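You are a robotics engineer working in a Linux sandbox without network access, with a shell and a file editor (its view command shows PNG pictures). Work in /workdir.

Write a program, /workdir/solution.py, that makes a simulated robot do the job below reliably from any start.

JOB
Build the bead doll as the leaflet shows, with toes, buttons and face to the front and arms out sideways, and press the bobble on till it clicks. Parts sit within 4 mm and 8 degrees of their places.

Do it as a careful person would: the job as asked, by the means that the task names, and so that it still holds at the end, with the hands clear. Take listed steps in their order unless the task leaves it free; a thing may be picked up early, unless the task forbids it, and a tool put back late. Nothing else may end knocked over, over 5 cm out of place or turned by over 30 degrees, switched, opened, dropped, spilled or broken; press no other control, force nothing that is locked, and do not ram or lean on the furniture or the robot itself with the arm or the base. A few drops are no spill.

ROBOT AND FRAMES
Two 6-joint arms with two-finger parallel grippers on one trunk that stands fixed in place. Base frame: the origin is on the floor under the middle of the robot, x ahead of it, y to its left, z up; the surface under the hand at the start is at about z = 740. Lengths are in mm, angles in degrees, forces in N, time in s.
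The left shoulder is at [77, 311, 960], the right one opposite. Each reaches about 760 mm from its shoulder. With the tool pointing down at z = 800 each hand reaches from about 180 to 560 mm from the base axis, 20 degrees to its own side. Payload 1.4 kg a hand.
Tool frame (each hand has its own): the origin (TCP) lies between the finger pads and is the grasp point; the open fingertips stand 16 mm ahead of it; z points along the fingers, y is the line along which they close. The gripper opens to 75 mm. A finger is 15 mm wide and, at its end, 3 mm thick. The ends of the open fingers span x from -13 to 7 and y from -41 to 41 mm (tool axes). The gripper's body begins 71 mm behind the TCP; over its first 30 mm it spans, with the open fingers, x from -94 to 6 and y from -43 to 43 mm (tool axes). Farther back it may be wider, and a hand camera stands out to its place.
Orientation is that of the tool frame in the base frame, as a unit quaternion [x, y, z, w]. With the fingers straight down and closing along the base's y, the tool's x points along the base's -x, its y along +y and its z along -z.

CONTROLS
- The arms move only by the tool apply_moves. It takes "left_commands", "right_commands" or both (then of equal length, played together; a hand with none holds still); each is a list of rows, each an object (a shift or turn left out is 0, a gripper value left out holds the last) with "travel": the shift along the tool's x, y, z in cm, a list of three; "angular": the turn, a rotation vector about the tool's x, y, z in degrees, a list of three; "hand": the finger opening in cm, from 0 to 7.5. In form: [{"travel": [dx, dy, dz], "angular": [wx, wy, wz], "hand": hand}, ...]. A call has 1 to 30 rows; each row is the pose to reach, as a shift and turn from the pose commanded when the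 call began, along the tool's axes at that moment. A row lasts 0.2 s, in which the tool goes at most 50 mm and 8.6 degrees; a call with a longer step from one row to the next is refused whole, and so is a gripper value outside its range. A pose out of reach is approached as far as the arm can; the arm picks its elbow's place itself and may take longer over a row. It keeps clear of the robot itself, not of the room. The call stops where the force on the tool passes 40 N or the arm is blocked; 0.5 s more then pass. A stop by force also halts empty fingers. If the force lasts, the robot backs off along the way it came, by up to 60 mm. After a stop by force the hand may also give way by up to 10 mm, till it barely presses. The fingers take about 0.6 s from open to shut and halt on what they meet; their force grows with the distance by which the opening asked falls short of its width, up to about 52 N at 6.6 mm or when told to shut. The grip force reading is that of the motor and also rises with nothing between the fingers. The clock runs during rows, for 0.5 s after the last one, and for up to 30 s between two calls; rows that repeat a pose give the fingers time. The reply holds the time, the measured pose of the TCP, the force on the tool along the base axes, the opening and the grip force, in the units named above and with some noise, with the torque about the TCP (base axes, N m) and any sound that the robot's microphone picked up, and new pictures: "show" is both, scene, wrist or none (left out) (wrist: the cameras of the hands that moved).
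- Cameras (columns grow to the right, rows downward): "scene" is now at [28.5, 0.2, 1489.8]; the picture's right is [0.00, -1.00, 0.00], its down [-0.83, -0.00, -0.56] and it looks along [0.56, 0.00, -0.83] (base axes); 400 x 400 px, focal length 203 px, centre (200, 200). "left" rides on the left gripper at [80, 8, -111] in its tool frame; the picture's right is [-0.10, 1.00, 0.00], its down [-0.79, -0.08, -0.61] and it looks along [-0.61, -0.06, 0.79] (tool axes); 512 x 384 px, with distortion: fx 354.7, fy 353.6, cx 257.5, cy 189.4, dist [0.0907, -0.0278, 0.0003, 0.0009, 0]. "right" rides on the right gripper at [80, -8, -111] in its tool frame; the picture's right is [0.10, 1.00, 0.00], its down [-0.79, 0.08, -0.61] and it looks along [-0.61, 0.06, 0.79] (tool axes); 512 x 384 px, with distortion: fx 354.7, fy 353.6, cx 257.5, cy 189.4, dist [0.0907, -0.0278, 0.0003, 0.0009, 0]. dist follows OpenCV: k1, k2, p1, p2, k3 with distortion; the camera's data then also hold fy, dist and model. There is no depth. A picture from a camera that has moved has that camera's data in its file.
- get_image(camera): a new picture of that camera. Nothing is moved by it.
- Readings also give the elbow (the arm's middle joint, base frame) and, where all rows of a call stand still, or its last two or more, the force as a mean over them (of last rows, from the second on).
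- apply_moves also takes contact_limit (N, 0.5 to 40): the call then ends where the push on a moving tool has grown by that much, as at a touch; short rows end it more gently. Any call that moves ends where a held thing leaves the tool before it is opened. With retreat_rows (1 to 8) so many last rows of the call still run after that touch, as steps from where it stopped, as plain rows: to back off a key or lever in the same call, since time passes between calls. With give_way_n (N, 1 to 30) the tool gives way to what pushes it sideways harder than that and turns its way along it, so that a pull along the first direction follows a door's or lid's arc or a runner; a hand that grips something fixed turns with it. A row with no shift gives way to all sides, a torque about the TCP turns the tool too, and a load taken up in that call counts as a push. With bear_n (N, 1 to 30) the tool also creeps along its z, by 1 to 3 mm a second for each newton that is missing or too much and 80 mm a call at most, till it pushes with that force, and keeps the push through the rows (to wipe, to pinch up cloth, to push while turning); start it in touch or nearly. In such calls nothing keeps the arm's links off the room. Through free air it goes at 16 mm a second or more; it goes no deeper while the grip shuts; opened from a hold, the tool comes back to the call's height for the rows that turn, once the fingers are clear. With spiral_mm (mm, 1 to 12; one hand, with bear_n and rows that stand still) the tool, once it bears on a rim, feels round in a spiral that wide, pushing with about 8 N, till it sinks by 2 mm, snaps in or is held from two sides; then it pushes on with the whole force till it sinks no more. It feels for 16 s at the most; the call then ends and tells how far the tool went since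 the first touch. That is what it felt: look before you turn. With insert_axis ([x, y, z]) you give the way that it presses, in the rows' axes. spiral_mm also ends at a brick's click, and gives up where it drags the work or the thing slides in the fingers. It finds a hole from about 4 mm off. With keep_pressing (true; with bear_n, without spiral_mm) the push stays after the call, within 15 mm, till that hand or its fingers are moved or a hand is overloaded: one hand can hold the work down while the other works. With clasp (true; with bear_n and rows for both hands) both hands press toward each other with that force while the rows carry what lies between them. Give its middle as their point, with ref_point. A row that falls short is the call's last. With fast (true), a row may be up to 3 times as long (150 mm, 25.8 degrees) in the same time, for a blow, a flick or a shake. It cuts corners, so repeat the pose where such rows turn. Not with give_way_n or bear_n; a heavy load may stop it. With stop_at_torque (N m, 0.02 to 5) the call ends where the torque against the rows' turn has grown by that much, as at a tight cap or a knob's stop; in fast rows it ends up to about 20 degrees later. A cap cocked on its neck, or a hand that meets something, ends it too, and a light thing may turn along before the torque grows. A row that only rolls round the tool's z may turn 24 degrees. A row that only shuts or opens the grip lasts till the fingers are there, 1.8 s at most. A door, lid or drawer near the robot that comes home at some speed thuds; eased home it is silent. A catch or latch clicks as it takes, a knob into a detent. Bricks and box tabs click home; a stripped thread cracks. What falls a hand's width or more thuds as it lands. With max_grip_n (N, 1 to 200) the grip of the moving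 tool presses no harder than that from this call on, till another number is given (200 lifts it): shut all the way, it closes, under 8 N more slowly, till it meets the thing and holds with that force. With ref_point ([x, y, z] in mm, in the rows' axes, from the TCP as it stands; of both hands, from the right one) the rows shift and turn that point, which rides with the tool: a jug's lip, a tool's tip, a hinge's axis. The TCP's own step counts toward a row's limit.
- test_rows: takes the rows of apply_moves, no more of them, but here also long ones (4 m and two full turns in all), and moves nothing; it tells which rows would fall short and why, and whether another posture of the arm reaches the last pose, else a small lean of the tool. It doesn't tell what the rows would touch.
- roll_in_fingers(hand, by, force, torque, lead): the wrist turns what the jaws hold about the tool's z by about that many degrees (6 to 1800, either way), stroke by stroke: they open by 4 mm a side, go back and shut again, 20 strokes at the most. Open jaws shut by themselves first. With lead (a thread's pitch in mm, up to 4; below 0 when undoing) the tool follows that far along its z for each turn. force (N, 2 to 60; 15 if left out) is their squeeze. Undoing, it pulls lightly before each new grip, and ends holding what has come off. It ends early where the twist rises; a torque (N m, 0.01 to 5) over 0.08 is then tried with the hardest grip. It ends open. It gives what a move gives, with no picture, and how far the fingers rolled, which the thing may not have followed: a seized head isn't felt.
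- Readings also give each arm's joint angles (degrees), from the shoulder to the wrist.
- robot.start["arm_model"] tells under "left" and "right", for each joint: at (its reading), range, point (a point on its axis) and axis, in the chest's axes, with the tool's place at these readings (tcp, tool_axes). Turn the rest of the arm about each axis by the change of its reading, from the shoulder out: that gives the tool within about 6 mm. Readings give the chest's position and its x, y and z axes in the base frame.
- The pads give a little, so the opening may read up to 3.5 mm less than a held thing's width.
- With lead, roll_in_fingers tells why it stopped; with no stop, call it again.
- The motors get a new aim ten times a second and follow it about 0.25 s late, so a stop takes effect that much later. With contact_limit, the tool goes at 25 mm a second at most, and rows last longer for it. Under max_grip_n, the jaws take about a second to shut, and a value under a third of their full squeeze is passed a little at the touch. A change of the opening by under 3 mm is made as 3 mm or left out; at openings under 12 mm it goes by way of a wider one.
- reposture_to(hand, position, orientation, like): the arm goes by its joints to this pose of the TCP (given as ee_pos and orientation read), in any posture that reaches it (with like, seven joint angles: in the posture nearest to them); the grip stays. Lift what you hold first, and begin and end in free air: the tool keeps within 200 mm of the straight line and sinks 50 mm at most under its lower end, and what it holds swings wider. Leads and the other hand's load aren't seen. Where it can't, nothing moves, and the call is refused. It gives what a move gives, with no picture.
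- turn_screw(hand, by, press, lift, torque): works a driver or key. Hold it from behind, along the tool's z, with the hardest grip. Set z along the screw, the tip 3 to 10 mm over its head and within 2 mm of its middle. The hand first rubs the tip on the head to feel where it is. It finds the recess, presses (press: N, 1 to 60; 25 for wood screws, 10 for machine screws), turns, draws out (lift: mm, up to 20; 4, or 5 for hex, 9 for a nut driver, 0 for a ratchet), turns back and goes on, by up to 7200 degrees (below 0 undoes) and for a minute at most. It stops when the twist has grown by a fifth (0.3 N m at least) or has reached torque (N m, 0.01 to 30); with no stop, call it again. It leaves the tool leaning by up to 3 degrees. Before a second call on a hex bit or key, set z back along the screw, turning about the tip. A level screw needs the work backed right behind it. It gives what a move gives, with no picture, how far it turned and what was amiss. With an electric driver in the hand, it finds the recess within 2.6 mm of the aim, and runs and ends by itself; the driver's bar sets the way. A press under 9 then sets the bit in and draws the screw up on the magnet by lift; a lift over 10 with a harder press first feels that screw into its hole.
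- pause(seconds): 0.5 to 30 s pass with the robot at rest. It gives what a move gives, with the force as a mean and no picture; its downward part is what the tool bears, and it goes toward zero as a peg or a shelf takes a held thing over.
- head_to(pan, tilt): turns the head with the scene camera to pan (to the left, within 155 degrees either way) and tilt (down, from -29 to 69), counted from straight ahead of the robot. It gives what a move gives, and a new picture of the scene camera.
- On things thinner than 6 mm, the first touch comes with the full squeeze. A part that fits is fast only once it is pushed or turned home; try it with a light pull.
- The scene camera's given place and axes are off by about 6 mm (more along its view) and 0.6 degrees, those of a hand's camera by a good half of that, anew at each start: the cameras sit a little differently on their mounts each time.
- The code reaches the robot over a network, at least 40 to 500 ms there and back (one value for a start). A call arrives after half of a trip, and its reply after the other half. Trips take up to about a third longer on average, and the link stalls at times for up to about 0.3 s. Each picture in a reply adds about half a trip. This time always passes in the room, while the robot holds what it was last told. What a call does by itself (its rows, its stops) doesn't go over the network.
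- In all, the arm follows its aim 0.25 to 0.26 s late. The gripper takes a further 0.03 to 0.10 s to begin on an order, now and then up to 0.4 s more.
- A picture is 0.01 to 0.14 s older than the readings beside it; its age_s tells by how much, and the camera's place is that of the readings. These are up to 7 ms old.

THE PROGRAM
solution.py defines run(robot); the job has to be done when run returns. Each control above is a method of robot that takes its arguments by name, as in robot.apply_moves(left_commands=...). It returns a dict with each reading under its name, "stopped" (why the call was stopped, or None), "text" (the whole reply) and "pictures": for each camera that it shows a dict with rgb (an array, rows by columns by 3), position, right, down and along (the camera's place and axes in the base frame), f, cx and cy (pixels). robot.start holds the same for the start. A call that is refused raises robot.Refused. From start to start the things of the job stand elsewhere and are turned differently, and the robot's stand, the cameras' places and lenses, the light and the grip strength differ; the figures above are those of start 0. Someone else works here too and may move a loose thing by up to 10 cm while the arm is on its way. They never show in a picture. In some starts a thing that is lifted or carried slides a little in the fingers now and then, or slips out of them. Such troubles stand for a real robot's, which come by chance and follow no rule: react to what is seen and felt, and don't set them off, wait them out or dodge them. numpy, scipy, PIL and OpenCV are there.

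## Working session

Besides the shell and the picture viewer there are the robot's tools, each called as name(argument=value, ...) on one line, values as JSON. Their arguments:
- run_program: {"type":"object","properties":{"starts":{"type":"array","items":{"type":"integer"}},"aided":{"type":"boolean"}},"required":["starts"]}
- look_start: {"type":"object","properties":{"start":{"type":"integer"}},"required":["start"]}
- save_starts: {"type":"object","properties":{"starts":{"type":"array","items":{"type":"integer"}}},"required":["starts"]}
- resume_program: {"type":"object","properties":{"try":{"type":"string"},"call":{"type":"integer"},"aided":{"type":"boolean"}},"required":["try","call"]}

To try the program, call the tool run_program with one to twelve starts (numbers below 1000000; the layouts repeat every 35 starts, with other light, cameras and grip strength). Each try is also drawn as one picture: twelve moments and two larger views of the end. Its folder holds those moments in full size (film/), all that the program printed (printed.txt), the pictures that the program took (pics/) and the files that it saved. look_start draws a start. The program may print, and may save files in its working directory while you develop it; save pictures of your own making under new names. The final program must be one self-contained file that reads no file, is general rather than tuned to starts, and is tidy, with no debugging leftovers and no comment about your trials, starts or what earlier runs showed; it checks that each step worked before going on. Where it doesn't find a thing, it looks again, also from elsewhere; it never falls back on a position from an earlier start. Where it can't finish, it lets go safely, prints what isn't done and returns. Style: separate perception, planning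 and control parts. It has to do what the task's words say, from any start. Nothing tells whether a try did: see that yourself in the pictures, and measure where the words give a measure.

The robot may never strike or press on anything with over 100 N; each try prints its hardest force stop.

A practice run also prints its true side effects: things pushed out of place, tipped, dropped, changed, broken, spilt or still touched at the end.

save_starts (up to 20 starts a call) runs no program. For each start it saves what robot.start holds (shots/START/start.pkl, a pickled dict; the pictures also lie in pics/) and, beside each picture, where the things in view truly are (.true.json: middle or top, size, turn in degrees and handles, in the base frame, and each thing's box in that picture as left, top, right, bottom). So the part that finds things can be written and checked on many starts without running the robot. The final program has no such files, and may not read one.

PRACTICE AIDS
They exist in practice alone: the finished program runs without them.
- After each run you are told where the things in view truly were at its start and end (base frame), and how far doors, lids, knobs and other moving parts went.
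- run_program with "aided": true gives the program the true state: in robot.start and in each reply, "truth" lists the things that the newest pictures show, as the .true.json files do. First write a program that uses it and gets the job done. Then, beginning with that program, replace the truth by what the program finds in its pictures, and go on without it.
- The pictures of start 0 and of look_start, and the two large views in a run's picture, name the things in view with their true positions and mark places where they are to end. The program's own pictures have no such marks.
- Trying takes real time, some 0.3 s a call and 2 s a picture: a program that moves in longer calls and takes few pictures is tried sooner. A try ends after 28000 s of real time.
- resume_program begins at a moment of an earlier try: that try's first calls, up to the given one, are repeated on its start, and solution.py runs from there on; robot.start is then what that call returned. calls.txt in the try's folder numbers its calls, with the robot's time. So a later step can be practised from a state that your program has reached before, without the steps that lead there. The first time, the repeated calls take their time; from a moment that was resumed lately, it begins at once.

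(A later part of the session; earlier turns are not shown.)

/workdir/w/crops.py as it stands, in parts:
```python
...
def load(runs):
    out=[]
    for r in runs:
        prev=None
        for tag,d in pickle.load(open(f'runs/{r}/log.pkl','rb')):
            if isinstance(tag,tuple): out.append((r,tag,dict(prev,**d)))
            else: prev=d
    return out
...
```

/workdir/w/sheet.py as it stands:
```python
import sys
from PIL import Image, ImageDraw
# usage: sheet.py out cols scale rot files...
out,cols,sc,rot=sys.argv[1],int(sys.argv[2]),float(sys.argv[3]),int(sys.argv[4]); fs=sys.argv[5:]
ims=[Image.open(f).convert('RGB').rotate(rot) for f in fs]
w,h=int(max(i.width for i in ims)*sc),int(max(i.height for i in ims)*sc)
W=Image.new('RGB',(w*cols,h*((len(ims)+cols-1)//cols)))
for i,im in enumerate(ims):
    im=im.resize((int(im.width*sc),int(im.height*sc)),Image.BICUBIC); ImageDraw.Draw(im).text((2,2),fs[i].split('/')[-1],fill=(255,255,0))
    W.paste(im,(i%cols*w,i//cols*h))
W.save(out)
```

```bash
cd /workdir; python3 - <<'E'
import pickle, numpy as np
st=pickle.load(open('shots/0/start.pkl','rb'))
for k,v in st.items():
    if k=='pictures':
        for c,p in v.items(): print(c,{a:(b if a!='rgb' else b.shape) for a,b in p.items()})
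    else: print(k,':',v)
E
cat shots/0/pics/000_scene.true.json | head -c 2500; ls shots/0 shots/0/pics
```

```text
stopped : None
text : time_s: 0.0
left_ee_pos: [259.8, 465.9, 975.9]
left_orientation: [-0.004, 1.0, 0.002, -0.006]
left_force: [0.1, 0.0, 0.0]
left_wrist_torque: [0.0, 0.01, 0.04]
left_width: 75.0
left_finger_force: 0.0
left_joint angles: [-34.0, 5.5, 0.0, 99.9, 75.1, 90.5, -33.5]
left_elbow: [97.1, 325.1, 1223.0]
right_ee_pos: [247.7, -116.1, 1028.4]
right_orientation: [-0.006, 1.0, 0.0, 0.003]
right_force: [0.1, -0.7, 0.1]
right_wrist_torque: [-0.01, 0.01, 0.02]
right_width: 75.0
right_finger_force: 0.1
right_joint angles: [38.6, 5.9, 0.0, 87.2, 86.6, 90.2, 37.9]
right_elbow: [97.0, -270.0, 1222.8]
chest position: [0.2, -0.0, 960.2]
chest axes: [[1.0, -0.0002, 0.0], [0.0002, 1.0, 0.0], [0.0, 0.0, 1.0]]
head pan, tilt: [0.2, 55.8]
time_s : 0.0
left_ee_pos : [259.8, 465.9, 975.9]
left_orientation : [-0.004, 1.0, 0.002, -0.006]
left_force : [0.1, 0.0, 0.0]
left_wrist_torque : [0.0, 0.01, 0.04]
left_width : 75.0
left_finger_force : 0.0
left_joint angles : [-34.0, 5.5, 0.0, 99.9, 75.1, 90.5, -33.5]
left_elbow : [97.1, 325.1, 1223.0]
right_ee_pos : [247.7, -116.1, 1028.4]
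right_orientation : [-0.006, 1.0, 0.0, 0.003]
right_force : [0.1, -0.7, 0.1]
right_wrist_torque : [-0.01, 0.01, 0.02]
right_width : 75.0
right_finger_force : 0.1
right_joint angles : [38.6, 5.9, 0.0, 87.2, 86.6, 90.2, 37.9]
right_elbow : [97.0, -270.0, 1222.8]
chest position : [0.2, -0.0, 960.2]
chest axes : [[1.0, -0.0002, 0.0], [0.0002, 1.0, 0.0], [0.0, 0.0, 1.0]]
head pan, tilt : [0.2, 55.8]
scene {'position': array([2.8500e+01, 2.0000e-01, 1.4898e+03]), 'right': array([ 0.0025, -1.    ,  0.    ]), 'down': array([-0.8274, -0.0021, -0.5617]), 'along': array([ 0.5616,  0.0014, -0.8274]), 'f': 203.4, 'cx': 200.0, 'cy': 200.0, 'age_s': 0.023, 'rgb': (400, 400, 3)}
right {'position': array([ 166.7, -125.4, 1138.8]), 'right': array([-1.102e-01,  9.939e-01,  2.000e-04]), 'down': array([0.7831, 0.0867, 0.6158]), 'along': array([ 0.612 ,  0.068 , -0.7879]), 'f': 354.7, 'cx': 257.5, 'cy': 189.4, 'fy': 353.6, 'dist': array([ 0.0907, -0.0278,  0.0003,  0.0009,  0.    ]), 'model': 'radial', 'age_s': 0.037, 'rgb': (384, 512, 3)}
left {'position': array([ 180.9,  472.3, 1088.6]), 'right': array([0.0882, 0.9961, 0.0022]), 'down': array([ 0.7957, -0.0718,  0.6014]), 'along': array([ 0.5992, -0.0514, -0.7989]), 'f': 354.7, 'cx': 257.5, 'cy': 189.4, 'fy': 353.6, 'dist': array([ 0.0907, -0.0278,  0.0003,  0.0009,  0.    ]), 'model': 'radial', 'age_s': 0.017, 'rgb': (384, 512, 3)}
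arm_model : {'left': {'at': [-33.99, 5.45, 0.0, 99.92, 75.11, 90.54, -33.5], 'range': [[-148.0, 173.0], [-88.0, 118.0], [0.0, 0.0], [2.0, 175.0], [-88.0, 88.0], [2.0, 178.0], [-118.0, 118.0]], 'point': [[60.0, 300.0, -40.9], [76.6, 311.2, 0.0], [76.6, 311.2, 0.0], [97.4, 325.2, 262.8], [306.5, 466.1, 255.7], [338.7, 487.9, 181.4], [305.5, 465.9, 146.4]], 'axis': [[0.0, 0.0, -1.0], [-0.559, 0.8292, 0.0], [0.0, 0.0, 0.0], [-0.559, 0.8292, 0.0], [-0.559, 0.8292, 0.0], [0.8292, 0.559, -0.0084], [0.0122, -0.0031, 0.9999]], 'slides': [False, False, False, False, False, False, False], 'tcp': [259.9, 465.9, 16.0], 'tool_axes': [[-0.9999, -0.0085, 0.0122], [-0.0085, 1.0, 0.0032], [-0.0122, 0.0031, -0.9999]]}, 'right': {'at': [38.62, 5.94, 0.0, 87.21, 86.59, 90.18, 37.92], 'range': [[-148.0, 173.0], [-88.0, 118.0], [0.0, 0.0], [2.0, 175.0], [-88.0, 88.0], [2.0, 178.0], [-118.0, 118.0]], 'point': [[60.0, -300.0, -40.9], [75.6, -287.5, 0.0], [75.6, -287.5, 0.0], [96.9, -270.5, 262.6], [290.7, -115.7, 309.0], [321.8, -90.9, 235.2], [291.1, -115.5, 199.7]], 'axis': [[0.0, 0.0, 1.0], [-0.6241, 0.7813, 0.0], [0.0, 0.0, 0.0], [-0.6241, 0.7813, 0.0], [-0.6241, 0.7813, 0.0], [-0.7813, -0.6241, -0.0046], [0.0055, 0.0005, -1.0]], 'slides': [False, False, False, False, False, False, False], 'tcp': [247.9, -116.0, 68.5], 'tool_axes': [[-0.9999, -0.0122, -0.0055], [-0.0122, 0.9999, 0.0004], [0.0055, 0.0005, -1.0]]}}
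{"time_s": 0.0, "things": [{"name": "doll plinth", "centre": [508.0, 14.0, 783.0], "size": [110.0, 110.0, 85.0], "yaw": -86.0, "tilt": 0, "foot_top_z": [740.0, 825.0], "box": [186, 195, 211, 217]}, {"name": "doll shoe", "centre": [478.0, 336.0, 747.0], "size": [22.0, 41.0, 15.0], "yaw": -161.0, "tilt": 0, "foot_top_z": [740.0, 755.0], "box": [119, 208, 129, 214]}, {"name": "striped doll stocking", "centre": [338.0, -204.0, 758.0], "size": [19.0, 19.0, 36.0], "yaw": -163.0, "tilt": 0, "foot_top_z": [740.0, 776.0], "box": [252, 237, 259, 245]}, {"name": "doll shoe", "centre": [487.0, 186.0, 747.0], "size": [22.0, 41.0, 15.0], "yaw": -176.0, "tilt": 0, "foot_top_z": [740.0, 755.0], "box": [154, 207, 164, 212]}, {"name": "doll skirt", "centre": [419.0, 223.0, 827.0], "size": [58.0, 58.0, 175.0], "yaw": -131.0, "tilt": 0, "foot_top_z": [740.0, 915.0], "box": [137, 201, 155, 231]}, {"name": "doll flounce", "centre": [461.0, -139.0, 747.0], "size": [52.0, 52.0, 15.0], "yaw": 150.0, "tilt": 0, "foot_top_z": [740.0, 755.0], "box": [234, 210, 238, 221]}, {"name": "doll sash", "centre": [525.0, 303.0, 744.0], "size": [30.0, 30.0, 9.0], "yaw": 126.0, "tilt": 0, "foot_top_z": [740.0, 749.0], "box": [130, 199, 137, 206]}, {"name": "doll bodice", "centre": [314.0, 17.0, 758.0], "size": [63.0, 32.0, 36.0], "yaw": 44.0, "tilt": 0, "foot_top_z": [740.0, 776.0], "box": [191, 240, 204, 254]}, {"name": "doll arm", "centre": [580.0, -97.0, 780.0], "size": [37.0, 20.0, 54.0], "yaw": -130.0, "tilt": 2, "foot_top_z": [753.0, 807.0]}, {"name": "doll arm", "centre": [623.0, -46.0, 780.0], "size": [37.0, 20.0, 54.0], "yaw": 50.0, "tilt": 1, "foot_top_z": [753.0, 807.0]}, {"name": "doll ruff", "centre": [371.0, 103.0, 744.0], "size": [43.0, 43.0, 8.0], "yaw": 137.0, "tilt": 0, "foot_top_z": [740.0,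 748.0], "box": [171, 230, 181, 240]}, {"name": "doll head", "centre": [450.0, 138.0, 756.0], "size": [40.0, 40.0, 33.0], "yaw": 136.0, "tilt": 0, "foot_top_z": [740.0, 773.0], "box": [164, 211, 174, 221]}, {"name": "doll wig", "centre": [569.0, 135.0, 757.0], "size": [48.0, 47.0, 34.0], "yaw": -118.0, "tilt": 0, "foot_top_z": [740.0, 774.0], "box": [166, 188, 177, 199]}, {"name": "doll hat", "centre": [553.0, -197.0, 748.0], "size": [56.0, 56.0, 16.0], "yaw": -103.0, "tilt": 0, "foot_top_z": [740.0, 756.0]}, {"name": "hat bobble", "centre": [409.0, -55.0, 749.0], "size": [21.0, 21.0, 18.0], "yaw": -104.0, "tilt": 0, "foot_top_z": [740.0, 758.0]}, {"name": "pink kit box right lid wing", "censhots/0:
pics
start.pkl

shots/0/pics:
000_left.json
000_left.png
000_left.true.json
000_right.json
000_right.png
000_right.true.json
000_scene.json
000_scene.png
000_scene.true.json
```

View /workdir/runs/008_start33/film.png

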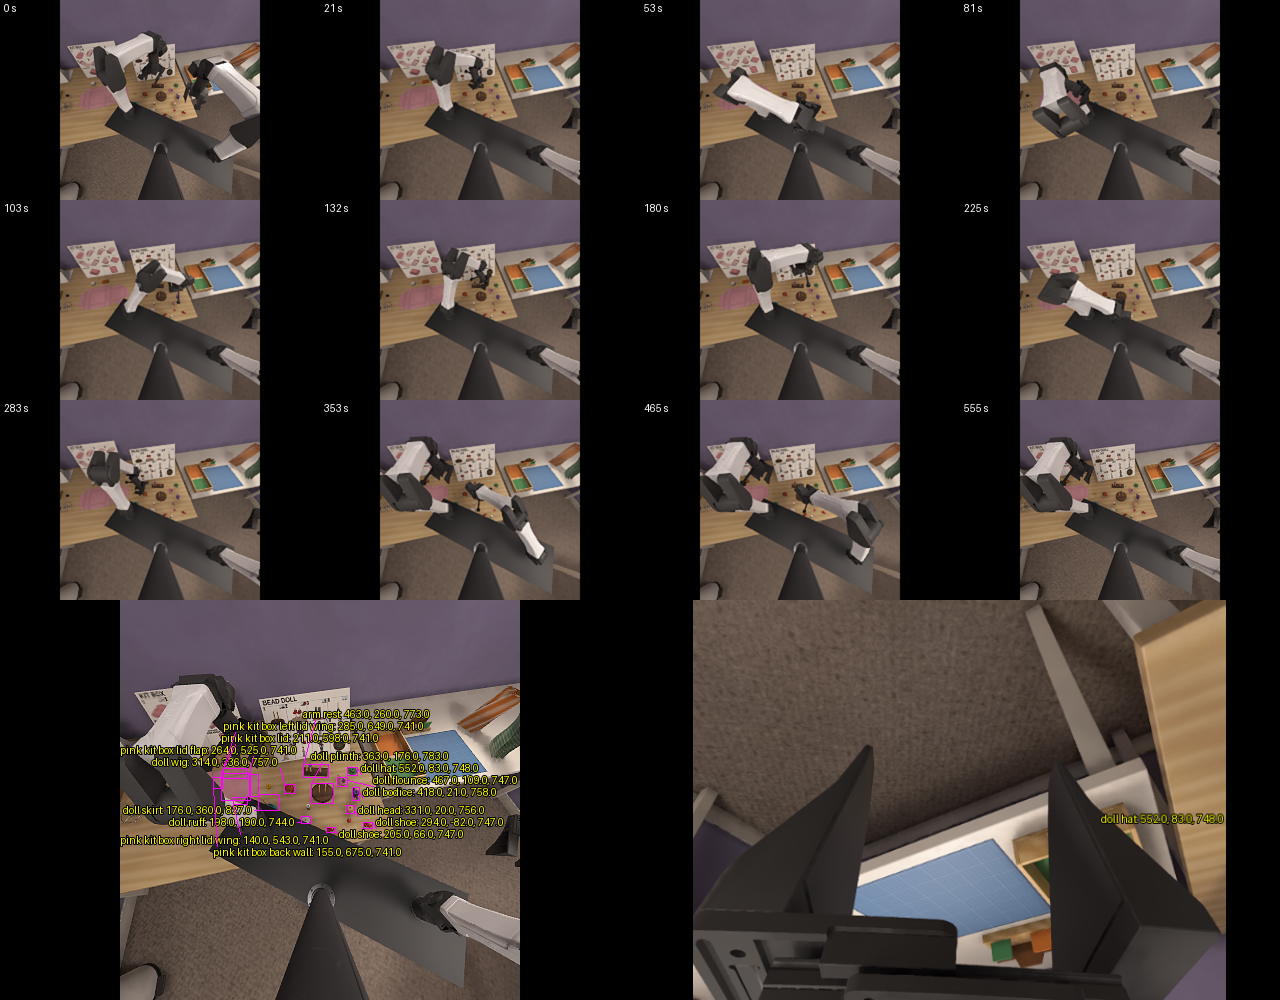

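```bash
cd /workdir; ls runs/008_start33/pics | wc -l; python3 w/sheet.py w/a.png 3 1 180 $(ls runs/008_start33/pics/*.png | sed -n '6p;14p;22p;30p;38p;46p;54p;62p;70p')
```

```text
166
```

View /workdir/w/a.png

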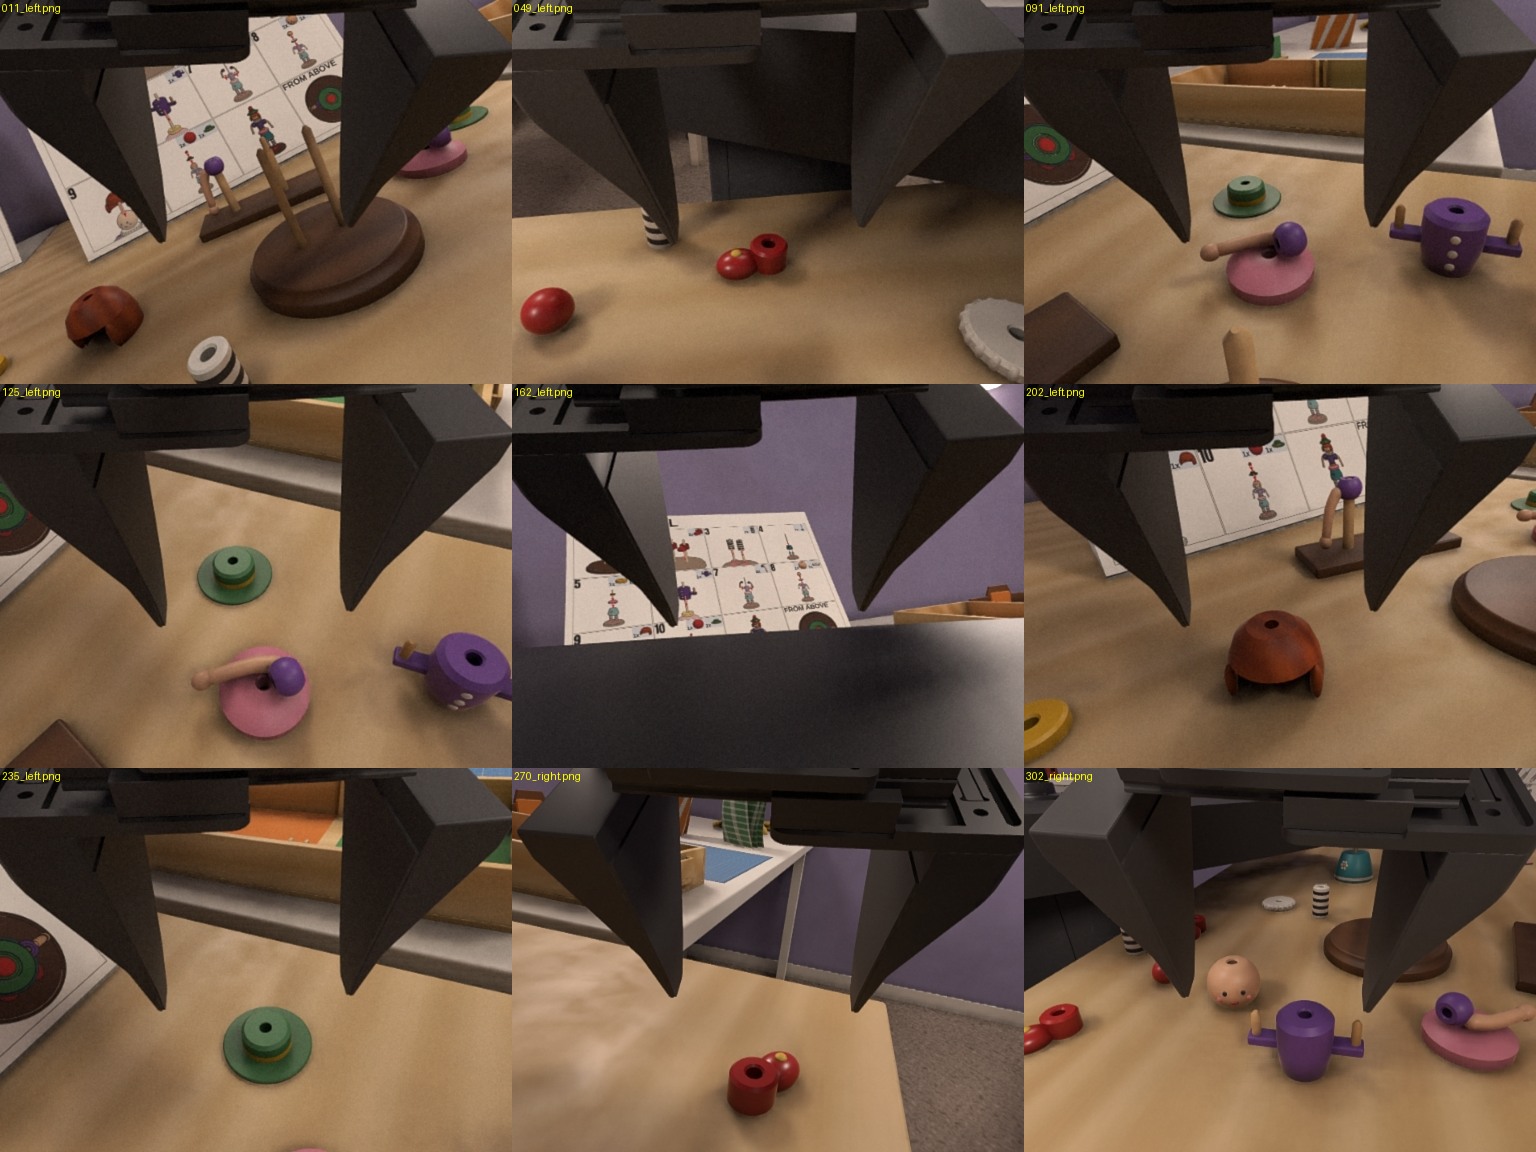

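```bash
mkdir -p /workdir/src; cd /workdir; cat > src/geometry.py <<'E'
import numpy as np
from scipy.spatial.transform import Rotation
# ---- begin
# ======================================================================================
# Geometry: poses are 4 x 4 matrices, lengths in mm, angles in degrees
# ======================================================================================
X, Y, Z = np.eye(3)
SIDES = ("left", "right")


def unit(v):
    return v / np.linalg.norm(v, axis=-1, keepdims=True)


def wrap(angle):
    return (angle + 180.0) % 360.0 - 180.0


def skew(v):
    return np.cross(np.eye(3), np.asarray(v, float)[..., None, :])


def turn(axis, angle):
    """Rotation matrices about one unit axis."""
    k = skew(axis)
    a = np.radians(angle)[..., None, None]
    return np.eye(3) + np.sin(a) * k + (1 - np.cos(a)) * (k @ k)


def rotation(vector):
    return Rotation.from_rotvec(np.array(vector, float), degrees=True).as_matrix()


def rotation_vector(matrix):
    return Rotation.from_matrix(matrix).as_rotvec(degrees=True)


def pose(position=(0, 0, 0), axes=np.eye(3)):
    position, axes = np.asarray(position, float), np.asarray(axes, float)
    out = np.zeros(np.broadcast_shapes(position.shape[:-1], axes.shape[:-2]) + (4, 4))
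    out[..., :3, :3], out[..., :3, 3], out[..., 3, 3] = axes, position, 1
    return out


def inverse(t):
    axes = np.swapaxes(t[..., :3, :3], -1, -2)
    return pose(-(axes @ t[..., :3, 3:])[..., 0], axes)


def apply(t, points):
    return points @ np.swapaxes(t[..., :3, :3], -1, -2) + t[..., None, :3, 3]


def shifted(t, shift):
    return pose(t[..., :3, 3] + shift, t[..., :3, :3])


def nudged(t, step):
    """The pose after a shift and a turn, both along its own axes."""
    return t @ pose(step[..., :3], rotation(step[..., 3:]))


def step_between(a, b):
    """The inverse of nudged."""
    d = inverse(a) @ b
    return np.concatenate([d[..., :3, 3], rotation_vector(d[..., :3, :3])], -1)


def upright(position, yaw=0.0):
    return pose(position, turn(Z, yaw))


def yaw_of(t):
    return np.degrees(np.arctan2(t[..., 1, 0] - t[..., 0, 1], t[..., 0, 0] + t[..., 1, 1]))


def tilt_of(t):
    return np.degrees(np.arccos(np.clip(t[..., 2, 2], -1, 1)))


def bearing(v):
    return np.degrees(np.arctan2(v[..., 1], v[..., 0]))


def tool_axes(heading, pitch):
    """Fingers down, swung forward by pitch, with the hand's camera looking along heading."""
    return turn(Z, heading) @ turn(Y, 180.0 - np.asarray(pitch, float))


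def signed_angle(a, b, axis):
    return np.degrees(np.arctan2(np.cross(a, b) @ axis, (a * b).sum(-1) - (a @ axis) * (b @ axis)))


class Chain:
    """Kinematics of one arm, for many postures at once."""

    JOINTS = [0, 1, 3, 4, 5, 6]

    def __init__(self, start, side):
        model = start["arm_model"][side]
        chest = pose(start["chest position"], np.transpose(start["chest axes"]))
        self.home = np.array(model["at"])[self.JOINTS]
        self.low, self.high = np.array(model["range"])[self.JOINTS].T
        self.points = apply(chest, np.array(model["point"])[self.JOINTS])
        self.axes = unit(np.array(model["axis"])[self.JOINTS] @ chest[:3, :3].T)
        self.tool = chest @ pose(model["tcp"], rotation(rotation_vector(np.transpose(model["tool_axes"]))))
        self.base = self.points[0]
        self.wrist = self.points[5] + self.axes[5] * ((self.points[4] - self.points[5]) @ self.axes[5])

    def forward(self, q):
        """The tool's pose, and a point on each joint's axis and its direction."""
        q = np.asarray(q, float)
        frame, points, axes = np.eye(4), [], []
        for i, (point, axis) in enumerate(zip(self.points, self.axes)):
            r = turn(axis, q[..., i] - self.home[i])
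            frame = frame @ pose(point - r @ point, r)
            points.append(frame[..., :3, :3] @ point + frame[..., :3, 3])
            axes.append(frame[..., :3, :3] @ axis)
        return frame @ self.tool, np.stack(points, -2), np.stack(axes, -2)

    def pose(self, q):
        return self.forward(q)[0]

    def jacobian(self, q, point=None):
        """Shift of a point that rides with the tool, and turn of the tool, for a degree of each joint."""
        tool, points, axes = self.forward(q)
        point = tool[:3, 3] if point is None else point
        return np.vstack([np.radians(np.cross(axes, point - points)).T, axes.T])

    def solve(self, tool):
        """Joint angles for tool poses, and by how many degrees they keep off the joints' limits."""
        yaw_axis, pitch_axis, swing_axis, roll_axis = self.axes[[0, 1, 4, 5]]
        motion = tool @ inverse(self.tool)
        wrist = motion[..., :3, :3] @ self.wrist + motion[..., :3, 3]
        yaw = signed_angle(self.wrist - self.base, wrist - self.base, yaw_axis)
        back = turn(yaw_axis, -yaw)
        rest = back @ motion[..., :3, :3]
        pointing = rest @ roll_axis
        sense = np.sign(np.cross(swing_axis, roll_axis) @ pitch_axis)
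        swing = sense * np.degrees(np.arcsin(np.clip(pointing @ pitch_axis, -1, 1)) - np.arcsin(roll_axis @ pitch_axis))
        pitch = signed_angle(roll_axis, pointing, pitch_axis)
        before_roll = turn(pitch_axis, pitch) @ turn(swing_axis, swing)
        roll = signed_angle(swing_axis, (np.swapaxes(before_roll, -1, -2) @ rest) @ swing_axis, roll_axis)
        reach = ((back @ (wrist - self.base)[..., None])[..., 0] + self.base - self.points[1]
                 - turn(pitch_axis, pitch) @ (self.wrist - self.points[3]))
        upper, fore = self.points[2] - self.points[1], self.points[3] - self.points[2]
        cosine = ((reach ** 2).sum(-1) - upper @ upper - fore @ fore) / (2 * np.linalg.norm(upper) * np.linalg.norm(fore))
        bend = np.degrees(np.arccos(np.clip(cosine, -1, 1)))
        elbow = bend - signed_angle(upper, fore, pitch_axis)
        shoulder = signed_angle(upper + turn(pitch_axis, elbow) @ fore, reach, pitch_axis)
        q = self.home + np.stack([yaw, shoulder, elbow, pitch - shoulder - elbow, swing, roll], -1)
        middle = (self.low + self.high) / 2
        q = middle + wrap(q - middle)
        room = np.minimum(q - self.low, self.high - q).min(-1)
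        return q, np.where(np.abs(cosine) < 1, np.minimum(room, bend - 12), -90.0)
E
cat > /tmp/t.py <<'E'
import sys; sys.path.insert(0,'/workdir/src')
from geometry import *
import pickle,time
np.set_printoptions(precision=2,suppress=True,linewidth=200)
for s in (0,5,33):
  st=pickle.load(open(f'/workdir/shots/{s}/start.pkl','rb'))
  for side in SIDES:
    C=Chain(st,side); rng=np.random.default_rng(0)
    q=rng.uniform([-80,0,20,-80,20,-110],[80,100,130,80,160,110],(5000,6))
    T=C.pose(q); t=time.time(); q2,room=C.solve(T); t=time.time()-t
    e=np.abs(q2-q).max(1); ok=e<3
    print(side,ok.mean(),np.percentile(np.abs(q2-q)[ok],95,axis=0),np.percentile(np.abs(step_between(T,C.pose(q2)))[ok],95,axis=0),round(t,3), C.base, (inverse(C.tool)@np.r_[C.wrist,1])[:3])
print(C.forward([0,0,90,0,90,0]), C.forward([0,0,0,0,90,0])[1])
print(tool_axes(0,30))
E
python3 /tmp/t.py
```

```text
left 1.0 [0.   0.01 0.01 0.01 0.   0.  ] [0.01 0.01 0.02 0.   0.   0.  ] 0.005 [ 60.26 299.99 919.3 ] [ -44.01    0.03 -166.28]
right 1.0 [0.01 0.02 0.04 0.02 0.   0.01] [0.02 0.02 0.06 0.   0.   0.  ] 0.004 [  60.14 -300.01  919.3 ] [ -43.92    0.03 -166.28]
left 1.0 [0.01 0.01 0.01 0.01 0.01 0.01] [0.04 0.03 0.05 0.   0.   0.  ] 0.005 [ 60.  299.9 919. ] [ -43.92    0.03 -166.24]
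right 1.0 [0.   0.01 0.02 0.01 0.   0.01] [0.02 0.01 0.02 0.   0.   0.  ] 0.005 [  60.  -300.1  919. ] [ -44.01    0.07 -166.31]
left 1.0 [0.01 0.02 0.05 0.03 0.01 0.01] [0.03 0.03 0.07 0.   0.   0.  ] 0.004 [ 60.1 299.9 919.3] [ -43.96   -0.03 -166.32]
right 1.0 [0.   0.01 0.02 0.01 0.   0.  ] [0.01 0.01 0.02 0.   0.   0.  ] 0.004 [  60.1 -300.1  919.3] [ -43.99   -0.03 -166.31]
(array([[   0.  ,   -0.  ,    1.  ,  565.44],
       [   0.  ,    1.  ,    0.  , -300.07],
       [  -1.  ,    0.  ,    0.  , 1240.26],
       [   0.  ,    0.  ,    0.  ,    1.  ]]), array([[  60.1 , -300.1 ,  919.3 ],
       [  80.11, -300.1 ,  960.2 ],
       [  80.11, -300.09, 1224.2 ],
       [ 325.13, -300.07, 1284.24],
       [ 399.11, -300.13, 1323.7 ],
       [ 434.43, -300.11, 1284.22]]), array([[ 0.,  0.,  1.],
       [-0.,  1., -0.],
       [-0.,  1., -0.],
       [-0.,  1.,  0.],
       [ 0.,  0., -1.],
       [ 1.,  0.,  0.]])) [[  60.1  -300.1   919.3 ]
 [  80.11 -300.1   960.2 ]
 [  80.11 -300.09 1224.2 ]
 [  20.08 -300.07 1469.22]
 [ -19.39 -300.13 1543.21]
 [  20.09 -300.11 1578.52]]
[[-0.87  0.    0.5 ]
 [ 0.    1.    0.  ]
 [-0.5   0.   -0.87]]
```

```bash
cd /workdir; cat > w/xarm.py <<'E'
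import sys; sys.path.insert(0,'/workdir/src')
from geometry import *
import pickle
np.set_printoptions(precision=2,suppress=True,linewidth=220)
class XA:
    def __init__(s,robot,side):
        s.r,s.side=robot,side; s.C=Chain(robot.start,side); s.read(robot.start); s.cmd=s.T.copy(); s.qc=s.C.solve(s.cmd)[0]
    def read(s,r):
        s.last=r; s.T=pose(r[s.side+'_ee_pos'],Rotation.from_quat(r[s.side+'_orientation']).as_matrix())
        q=np.array(r[s.side+'_joint angles'])[Chain.JOINTS]; J=s.C.jacobian(q); T=s.C.pose(q)
        A=np.vstack([J[:3]/0.1,J[3:]/0.12,np.eye(6)/0.03]); b=np.r_[(s.T-T)[:3,3]/0.1,rotation_vector(s.T[:3,:3]@T[:3,:3].T)/0.12,np.zeros(6)]
        s.q=q+np.linalg.lstsq(A,b,rcond=None)[0]; s.q0=q
        F=np.array(r.get(s.side+'_mean force',r[s.side+'_force'])); s.F=F; s.tau=J[:3].T@F/1000*180/np.pi+J[3:].T@np.array(r[s.side+'_wrist_torque'])
    def rows(s,Ts,hand=None):
        st=step_between(s.cmd,np.array(Ts)); rows=[dict(travel=list(x[:3]/10),angular=list(x[3:])) for x in st]
        if hand is not None:
            for r in rows: r['hand']=hand/10
        return rows
    def play(s,qs,hand=None,**kw):
        Ts=s.C.pose(np.array(qs)); s.read(s.r.apply_moves(**{s.side+'_commands':s.rows(Ts,hand)},**kw)); s.cmd=Ts[-1]; s.qc=np.array(qs[-1])
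        if s.last['stopped'] or 'out of reach' in s.last['text']: print('STOP',s.last['text'])
    def goq(s,q,hand=None,**kw):
        n=1
        while True:
            Q=np.linspace(s.qc,q,n+1); T=s.C.pose(Q); d=step_between(T[:-1],T[1:])
            if np.linalg.norm(d[:,:3],axis=1).max()<40 and np.linalg.norm(d[:,3:],axis=1).max()<8: break
            n+=1
        for i in range(1,n+1,30): s.play(Q[i:i+30],hand,**kw)
    def go(s,p,h,pt,**kw):
        q,room=s.C.solve(pose(p,tool_axes(h,pt))); assert room>0,(q,room); s.goq(q,**kw); return q
E
cat > solution.py <<'E'
import sys; sys.path.insert(0,'/workdir/w')
from xarm import *
def run(robot):
    A=XA(robot,'right'); L=XA(robot,'left'); L.go([250,420,1010],0,15)
    log=[]; rng=np.random.default_rng(1)
    def rec(tag,qs):
        q0=A.q.copy(); t0=A.last['time_s']; A.play(qs); log.append((tag,np.array(qs),q0,A.q.copy(),A.tau.copy(),t0,A.last['time_s']))
    A.go([350,-200,1000],20,30); q=A.go([450,-60,900],25,30)
    # pulses
    for hold in (1,2):
      for amp in (0.5,0.8,1.0,1.2,1.4,1.7,2.0,2.5):
        for sg in (1,1,-1,-1):
            n=A.q.copy(); rec(('pulse',hold,amp,sg),[n+sg*amp*np.array([.5,1,1,1,1,1])]*hold+[n])
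    # slow staircase
    for sg in (1,-1):
        n=A.q.copy()
        for k in range(1,21): rec(('stair',k,sg),[n+sg*k*0.12*np.array([.5,1,1,1,1,1])])
    # ramps and return to neutral
    for n_rows in (3,8):
      for d in (1,2,4):
        for sg in (1,-1,-1,1):
            n=A.q.copy(); b=np.array([.4,1.1,1,1.1,1.1,1.1])*sg
            rec(('ramp',n_rows,d,sg),[n+b+sg*d*k/n_rows for k in range(1,n_rows+1)]+[n+sg*d])
    pickle.dump(log,open('log.pkl','wb'))
    print(robot.test_rows(right_commands=A.rows([pose([x,-60,800],tool_axes(25,10)) for x in (400,300,250,200,150,100)])))
E
```

```text
(no output)
```

run_program(starts=[0,2])

```text
start 0: the program crashed; ended at 33 s after 33 calls; force stops 0; side effects: none; picture: runs/009_start0/film.png
truly, at the start (base frame, mm): doll plinth middle [508.0, 14.0, 783.0], turned -86.0 degrees; doll shoe middle [478.0, 336.0, 747.0], turned -161.0 degrees; striped doll stocking middle [338.0, -204.0, 758.0], turned -163.0 degrees; doll shoe middle [487.0, 186.0, 747.0], turned -176.0 degrees; doll skirt middle [419.0, 223.0, 827.0], turned -131.0 degrees; doll flounce middle [461.0, -139.0, 747.0], turned 150.0 degrees; doll sash middle [525.0, 303.0, 744.0], turned 126.0 degrees; doll bodice middle [314.0, 17.0, 758.0], turned 44.0 degrees; doll arm middle [580.0, -97.0, 780.0], turned -130.0 degrees; doll arm middle [623.0, -46.0, 780.0], turned 50.0 degrees; doll ruff middle [371.0, 103.0, 744.0], turned 137.0 degrees; doll head middle [450.0, 138.0, 756.0], turned 136.0 degrees; doll wig middle [569.0, 135.0, 757.0], turned -118.0 degrees; doll hat middle [553.0, -197.0, 748.0], turned -103.0 degrees; hat bobble middle [409.0, -55.0, 749.0], turned -104.0 degrees; pink kit box right lid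 wing middle [624.0, 427.0, 741.0], turned to 0.0 degrees (shut 90.0, open 0.0)
truly, at the end (base frame, mm): doll plinth middle [508.0, 14.0, 783.0], turned -86.0 degrees; doll shoe middle [478.0, 336.0, 747.0], turned -161.0 degrees; striped doll stocking middle [338.0, -204.0, 758.0], turned -163.0 degrees; doll shoe middle [487.0, 186.0, 747.0], turned -176.0 degrees; striped doll stocking middle [674.0, 189.0, 758.0], turned -117.0 degrees; doll skirt middle [419.0, 223.0, 827.0], turned -131.0 degrees; doll flounce middle [461.0, -139.0, 747.0], turned 150.0 degrees; doll sash middle [525.0, 303.0, 744.0], turned 126.0 degrees; doll bodice middle [314.0, 17.0, 758.0], turned 44.0 degrees; doll arm middle [580.0, -97.0, 780.0], turned -130.0 degrees; doll arm middle [623.0, -46.0, 780.0], turned 50.0 degrees; doll ruff middle [371.0, 103.0, 744.0], turned 137.0 degrees; doll head middle [450.0, 138.0, 756.0], turned 136.0 degrees; doll wig middle [569.0, 135.0, 757.0], turned -118.0 degrees; doll hat middle [553.0, -197.0, 748.0], turned -103.0 degrees; arm rest middle [602.0, -71.0, 773.0], turned -130.0 degrees
truly, parts that move: pink kit box right lid wing turns from 90 (shut) to 0 (open) degrees: 0 at the start, 0 to 0 on the way, 0 at the end
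Traceback (most recent call last):
  File "solution.py", line 13, in run
    n=A.q.copy(); rec(('pulse',hold,amp,sg),[n+sg*amp*np.array([.5,1,1,1,1,1])]*hold+[n])
                  ~~~^^^^^^^^^^^^^^^^^^^^^^^^^^^^^^^^^^^^^^^^^^^^^^^^^^^^^^^^^^^^^^^^^^^^
  File "solution.py", line 7, in rec
    q0=A.q.copy(); t0=A.last['time_s']; A.play(qs); log.append((tag,np.array(qs),q0,A.q.copy(),A.tau.copy(),t0,A.last['time_s']))
                                        ~~~~~~^^^^
  File "/workdir/w/xarm.py", line 20, in play
    Ts=s.C.pose(np.array(qs)); s.read(s.r.apply_moves(**{s.side+'_commands':s.rows(Ts,hand)},**kw)); s.cmd=Ts[-1]; s.qc=np.array(qs[-1])
                                      ~~~~~~~~~~~~~~~^^^^^^^^^^^^^^^^^^^^^^^^^^^^^^^^^^^^^^^^^^^^^
Refused: row 1 steps farther than a row can; nothing moved

start 2: the program crashed; ended at 37 s after 33 calls; force stops 0; side effects: none; picture: runs/009_start2/film.png
truly, at the start (base frame, mm): doll plinth middle [393.0, 132.0, 783.0], turned -52.0 degrees; doll shoe middle [260.0, 210.0, 747.0], turned 96.0 degrees; striped doll stocking middle [404.0, 18.0, 758.0], turned -176.0 degrees; doll shoe middle [315.0, 8.0, 747.0], turned -67.0 degrees; striped doll stocking middle [285.0, -63.0, 758.0], turned 108.0 degrees; doll skirt middle [349.0, 289.0, 827.0], turned 76.0 degrees; doll flounce middle [516.0, 67.0, 747.0], turned -88.0 degrees; doll sash middle [411.0, 394.0, 744.0], turned 23.0 degrees; doll bodice middle [323.0, -121.0, 758.0], turned -153.0 degrees; doll arm middle [591.0, 154.0, 780.0], turned -20.0 degrees; doll arm middle [528.0, 177.0, 780.0], turned 160.0 degrees; doll ruff middle [336.0, 382.0, 744.0], turned -133.0 degrees; doll head middle [238.0, 98.0, 756.0], turned 25.0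 degrees; doll wig middle [185.0, 253.0, 757.0], turned 79.0 degrees; doll hat middle [451.0, -134.0, 748.0], turned -143.0 degrees; hat bobble middle [388.0, -47.0, 749.0], turned 148.0 degrees
truly, at the end (base frame, mm): doll plinth middle [393.0, 132.0, 783.0], turned -52.0 degrees; doll shoe middle [260.0, 210.0, 747.0], turned 96.0 degrees; striped doll stocking middle [404.0, 18.0, 758.0], turned -176.0 degrees; doll shoe middle [315.0, 8.0, 747.0], turned -67.0 degrees; striped doll stocking middle [285.0, -63.0, 758.0], turned 108.0 degrees; doll skirt middle [349.0, 289.0, 827.0], turned 76.0 degrees; doll flounce middle [516.0, 67.0, 747.0], turned -88.0 degrees; doll sash middle [411.0, 394.0, 744.0], turned 23.0 degrees; doll bodice middle [323.0, -121.0, 758.0], turned -153.0 degrees; doll arm middle [591.0, 154.0, 780.0], turned -20.0 degrees; doll arm middle [528.0, 177.0, 780.0], turned 160.0 degrees; doll ruff middle [336.0, 382.0, 744.0], turned -133.0 degrees; doll head middle [238.0, 98.0, 756.0], turned 25.0 degrees; doll wig middle [185.0, 253.0, 757.0], turned 79.0 degrees; doll hat middle [451.0, -134.0, 748.0], turned -143.0 degrees; hat bobble middle [388.0, -47.0, 749.0], turned 148.0 degrees
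Traceback (most recent call last):
  File "solution.py", line 13, in run
    n=A.q.copy(); rec(('pulse',hold,amp,sg),[n+sg*amp*np.array([.5,1,1,1,1,1])]*hold+[n])
                  ~~~^^^^^^^^^^^^^^^^^^^^^^^^^^^^^^^^^^^^^^^^^^^^^^^^^^^^^^^^^^^^^^^^^^^^
  File "solution.py", line 7, in rec
    q0=A.q.copy(); t0=A.last['time_s']; A.play(qs); log.append((tag,np.array(qs),q0,A.q.copy(),A.tau.copy(),t0,A.last['time_s']))
                                        ~~~~~~^^^^
  File "/workdir/w/xarm.py", line 20, in play
    Ts=s.C.pose(np.array(qs)); s.read(s.r.apply_moves(**{s.side+'_commands':s.rows(Ts,hand)},**kw)); s.cmd=Ts[-1]; s.qc=np.array(qs[-1])
                                      ~~~~~~~~~~~~~~~^^^^^^^^^^^^^^^^^^^^^^^^^^^^^^^^^^^^^^^^^^^^^
Refused: row 1 steps farther than a row can; nothing moved
```

```bash
cd /workdir; sed -i 's/np.array(\[.5,1,1,1,1,1\])/np.array([.5,1,-1,-1,1,1])/g; s/b=np.array(\[.4,1.1,1,1.1,1.1,1.1\])\*sg/S=np.array([.5,1,-1,-1,1,1]); b=S*1.1*sg/; s/n+b+sg\*d\*k\/n_rows/n+b+S*sg*d*k\/n_rows/; s/\[n+sg\*d\]/[n+S*sg*d]/' solution.py; cat solution.py | tail -8
```

```text
    # ramps and return to neutral
    for n_rows in (3,8):
      for d in (1,2,4):
        for sg in (1,-1,-1,1):
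            n=A.q.copy(); S=np.array([.5,1,-1,-1,1,1]); b=S*1.1*sg
            rec(('ramp',n_rows,d,sg),[n+b+S*sg*d*k/n_rows for k in range(1,n_rows+1)]+[n+S*sg*d])
    pickle.dump(log,open('log.pkl','wb'))
    print(robot.test_rows(right_commands=A.rows([pose([x,-60,800],tool_axes(25,10)) for x in (400,300,250,200,150,100)])))
```

run_program(starts=[0,2])

```text
start 0: the program ran to its end; ended at 150 s after 132 calls; force stops 0; side effects: none; picture: runs/010_start0/film.png
truly, at the start (base frame, mm): doll plinth middle [508.0, 14.0, 783.0], turned -86.0 degrees; doll shoe middle [478.0, 336.0, 747.0], turned -161.0 degrees; striped doll stocking middle [338.0, -204.0, 758.0], turned -163.0 degrees; doll shoe middle [487.0, 186.0, 747.0], turned -176.0 degrees; doll skirt middle [419.0, 223.0, 827.0], turned -131.0 degrees; doll flounce middle [461.0, -139.0, 747.0], turned 150.0 degrees; doll sash middle [525.0, 303.0, 744.0], turned 126.0 degrees; doll bodice middle [314.0, 17.0, 758.0], turned 44.0 degrees; doll arm middle [580.0, -97.0, 780.0], turned -130.0 degrees; doll arm middle [623.0, -46.0, 780.0], turned 50.0 degrees; doll ruff middle [371.0, 103.0, 744.0], turned 137.0 degrees; doll head middle [450.0, 138.0, 756.0], turned 136.0 degrees; doll wig middle [569.0, 135.0, 757.0], turned -118.0 degrees; doll hat middle [553.0, -197.0, 748.0], turned -103.0 degrees; hat bobble middle [409.0, -55.0, 749.0], turned -104.0 degrees; pink kit box right lid wing middle [624.0, 427.0, 741.0], turned to 0.0 degrees (shut 90.0, open 0.0)
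truly, at the end (base frame, mm): doll plinth middle [508.0, 14.0, 783.0], turned -86.0 degrees; doll shoe middle [478.0, 336.0, 747.0], turned -161.0 degrees; striped doll stocking middle [338.0, -204.0, 758.0], turned -163.0 degrees; doll shoe middle [487.0, 186.0, 747.0], turned -176.0 degrees; striped doll stocking middle [674.0, 189.0, 758.0], turned -117.0 degrees; doll skirt middle [419.0, 223.0, 827.0], turned -131.0 degrees; doll flounce middle [461.0, -139.0, 747.0], turned 150.0 degrees; doll sash middle [525.0, 303.0, 744.0], turned 126.0 degrees; doll bodice middle [314.0, 17.0, 758.0], turned 44.0 degrees; doll arm middle [623.0, -46.0, 780.0], turned 50.0 degrees; doll ruff middle [371.0, 103.0, 744.0], turned 137.0 degrees; doll head middle [450.0, 138.0, 756.0], turned 136.0 degrees; doll wig middle [569.0, 135.0, 757.0], turned -118.0 degrees; doll hat middle [553.0, -197.0, 748.0], turned -103.0 degrees; hat bobble middle [409.0, -55.0, 749.0], turned -104.0 degrees; arm rest middle [602.0, -71.0, 773.0], turned -130.0 degrees
truly, parts that move: pink kit box right lid wing turns from 90 (shut) to 0 (open) degrees: 0 at the start, 0 to 0 on the way, 0 at the end
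{'stopped': None, 'text': "right hand would fall short: row 4, 5, 6 (row 4: the arm would meet the robot's body; short by 8.0 mm and 0.0 degrees; no clear posture reaches the last pose from here)", 'right hand would fall short': "row 4, 5, 6 (row 4: the arm would meet the robot's body; short by 8.0 mm and 0.0 degrees; no clear posture reaches the last pose from here)", 'pictures': {}}

start 2: the program ran to its end; ended at 162 s after 132 calls; force stops 0; side effects: none; picture: runs/010_start2/film.png
truly, at the start (base frame, mm): doll plinth middle [393.0, 132.0, 783.0], turned -52.0 degrees; doll shoe middle [260.0, 210.0, 747.0], turned 96.0 degrees; striped doll stocking middle [404.0, 18.0, 758.0], turned -176.0 degrees; doll shoe middle [315.0, 8.0, 747.0], turned -67.0 degrees; striped doll stocking middle [285.0, -63.0, 758.0], turned 108.0 degrees; doll skirt middle [349.0, 289.0, 827.0], turned 76.0 degrees; doll flounce middle [516.0, 67.0, 747.0], turned -88.0 degrees; doll sash middle [411.0, 394.0, 744.0], turned 23.0 degrees; doll bodice middle [323.0, -121.0, 758.0], turned -153.0 degrees; doll arm middle [591.0, 154.0, 780.0], turned -20.0 degrees; doll arm middle [528.0, 177.0, 780.0], turned 160.0 degrees; doll ruff middle [336.0, 382.0, 744.0], turned -133.0 degrees; doll head middle [238.0, 98.0, 756.0], turned 25.0 degrees; doll wig middle [185.0, 253.0, 757.0], turned 79.0 degrees; doll hat middle [451.0, -134.0, 748.0], turned -143.0 degrees; hat bobble middle [388.0, -47.0, 749.0], turned 148.0 degrees
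truly, at the end (base frame, mm): doll plinth middle [393.0, 132.0, 783.0], turned -52.0 degrees; doll shoe middle [260.0, 210.0, 747.0], turned 96.0 degrees; striped doll stocking middle [404.0, 18.0, 758.0], turned -176.0 degrees; doll shoe middle [315.0, 8.0, 747.0], turned -67.0 degrees; striped doll stocking middle [285.0, -63.0, 758.0], turned 108.0 degrees; doll skirt middle [349.0, 289.0, 827.0], turned 76.0 degrees; doll flounce middle [516.0, 67.0, 747.0], turned -88.0 degrees; doll sash middle [411.0, 394.0, 744.0], turned 23.0 degrees; doll bodice middle [323.0, -121.0, 758.0], turned -153.0 degrees; doll arm middle [591.0, 154.0, 780.0], turned -20.0 degrees; doll arm middle [528.0, 177.0, 780.0], turned 160.0 degrees; doll ruff middle [336.0, 382.0, 744.0], turned -133.0 degrees; doll head middle [238.0, 98.0, 756.0], turned 25.0 degrees; doll wig middle [185.0, 253.0, 757.0], turned 79.0 degrees; doll hat middle [451.0, -134.0, 748.0], turned -143.0 degrees; hat bobble middle [388.0, -47.0, 749.0], turned 148.0 degrees
{'stopped': None, 'text': "right hand would fall short: row 4, 5, 6 (row 4: the arm would meet the robot's body; short by 6.0 mm and 0.0 degrees; no clear posture reaches the last pose from here)", 'right hand would fall short': "row 4, 5, 6 (row 4: the arm would meet the robot's body; short by 6.0 mm and 0.0 degrees; no clear posture reaches the last pose from here)", 'pictures': {}}
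```

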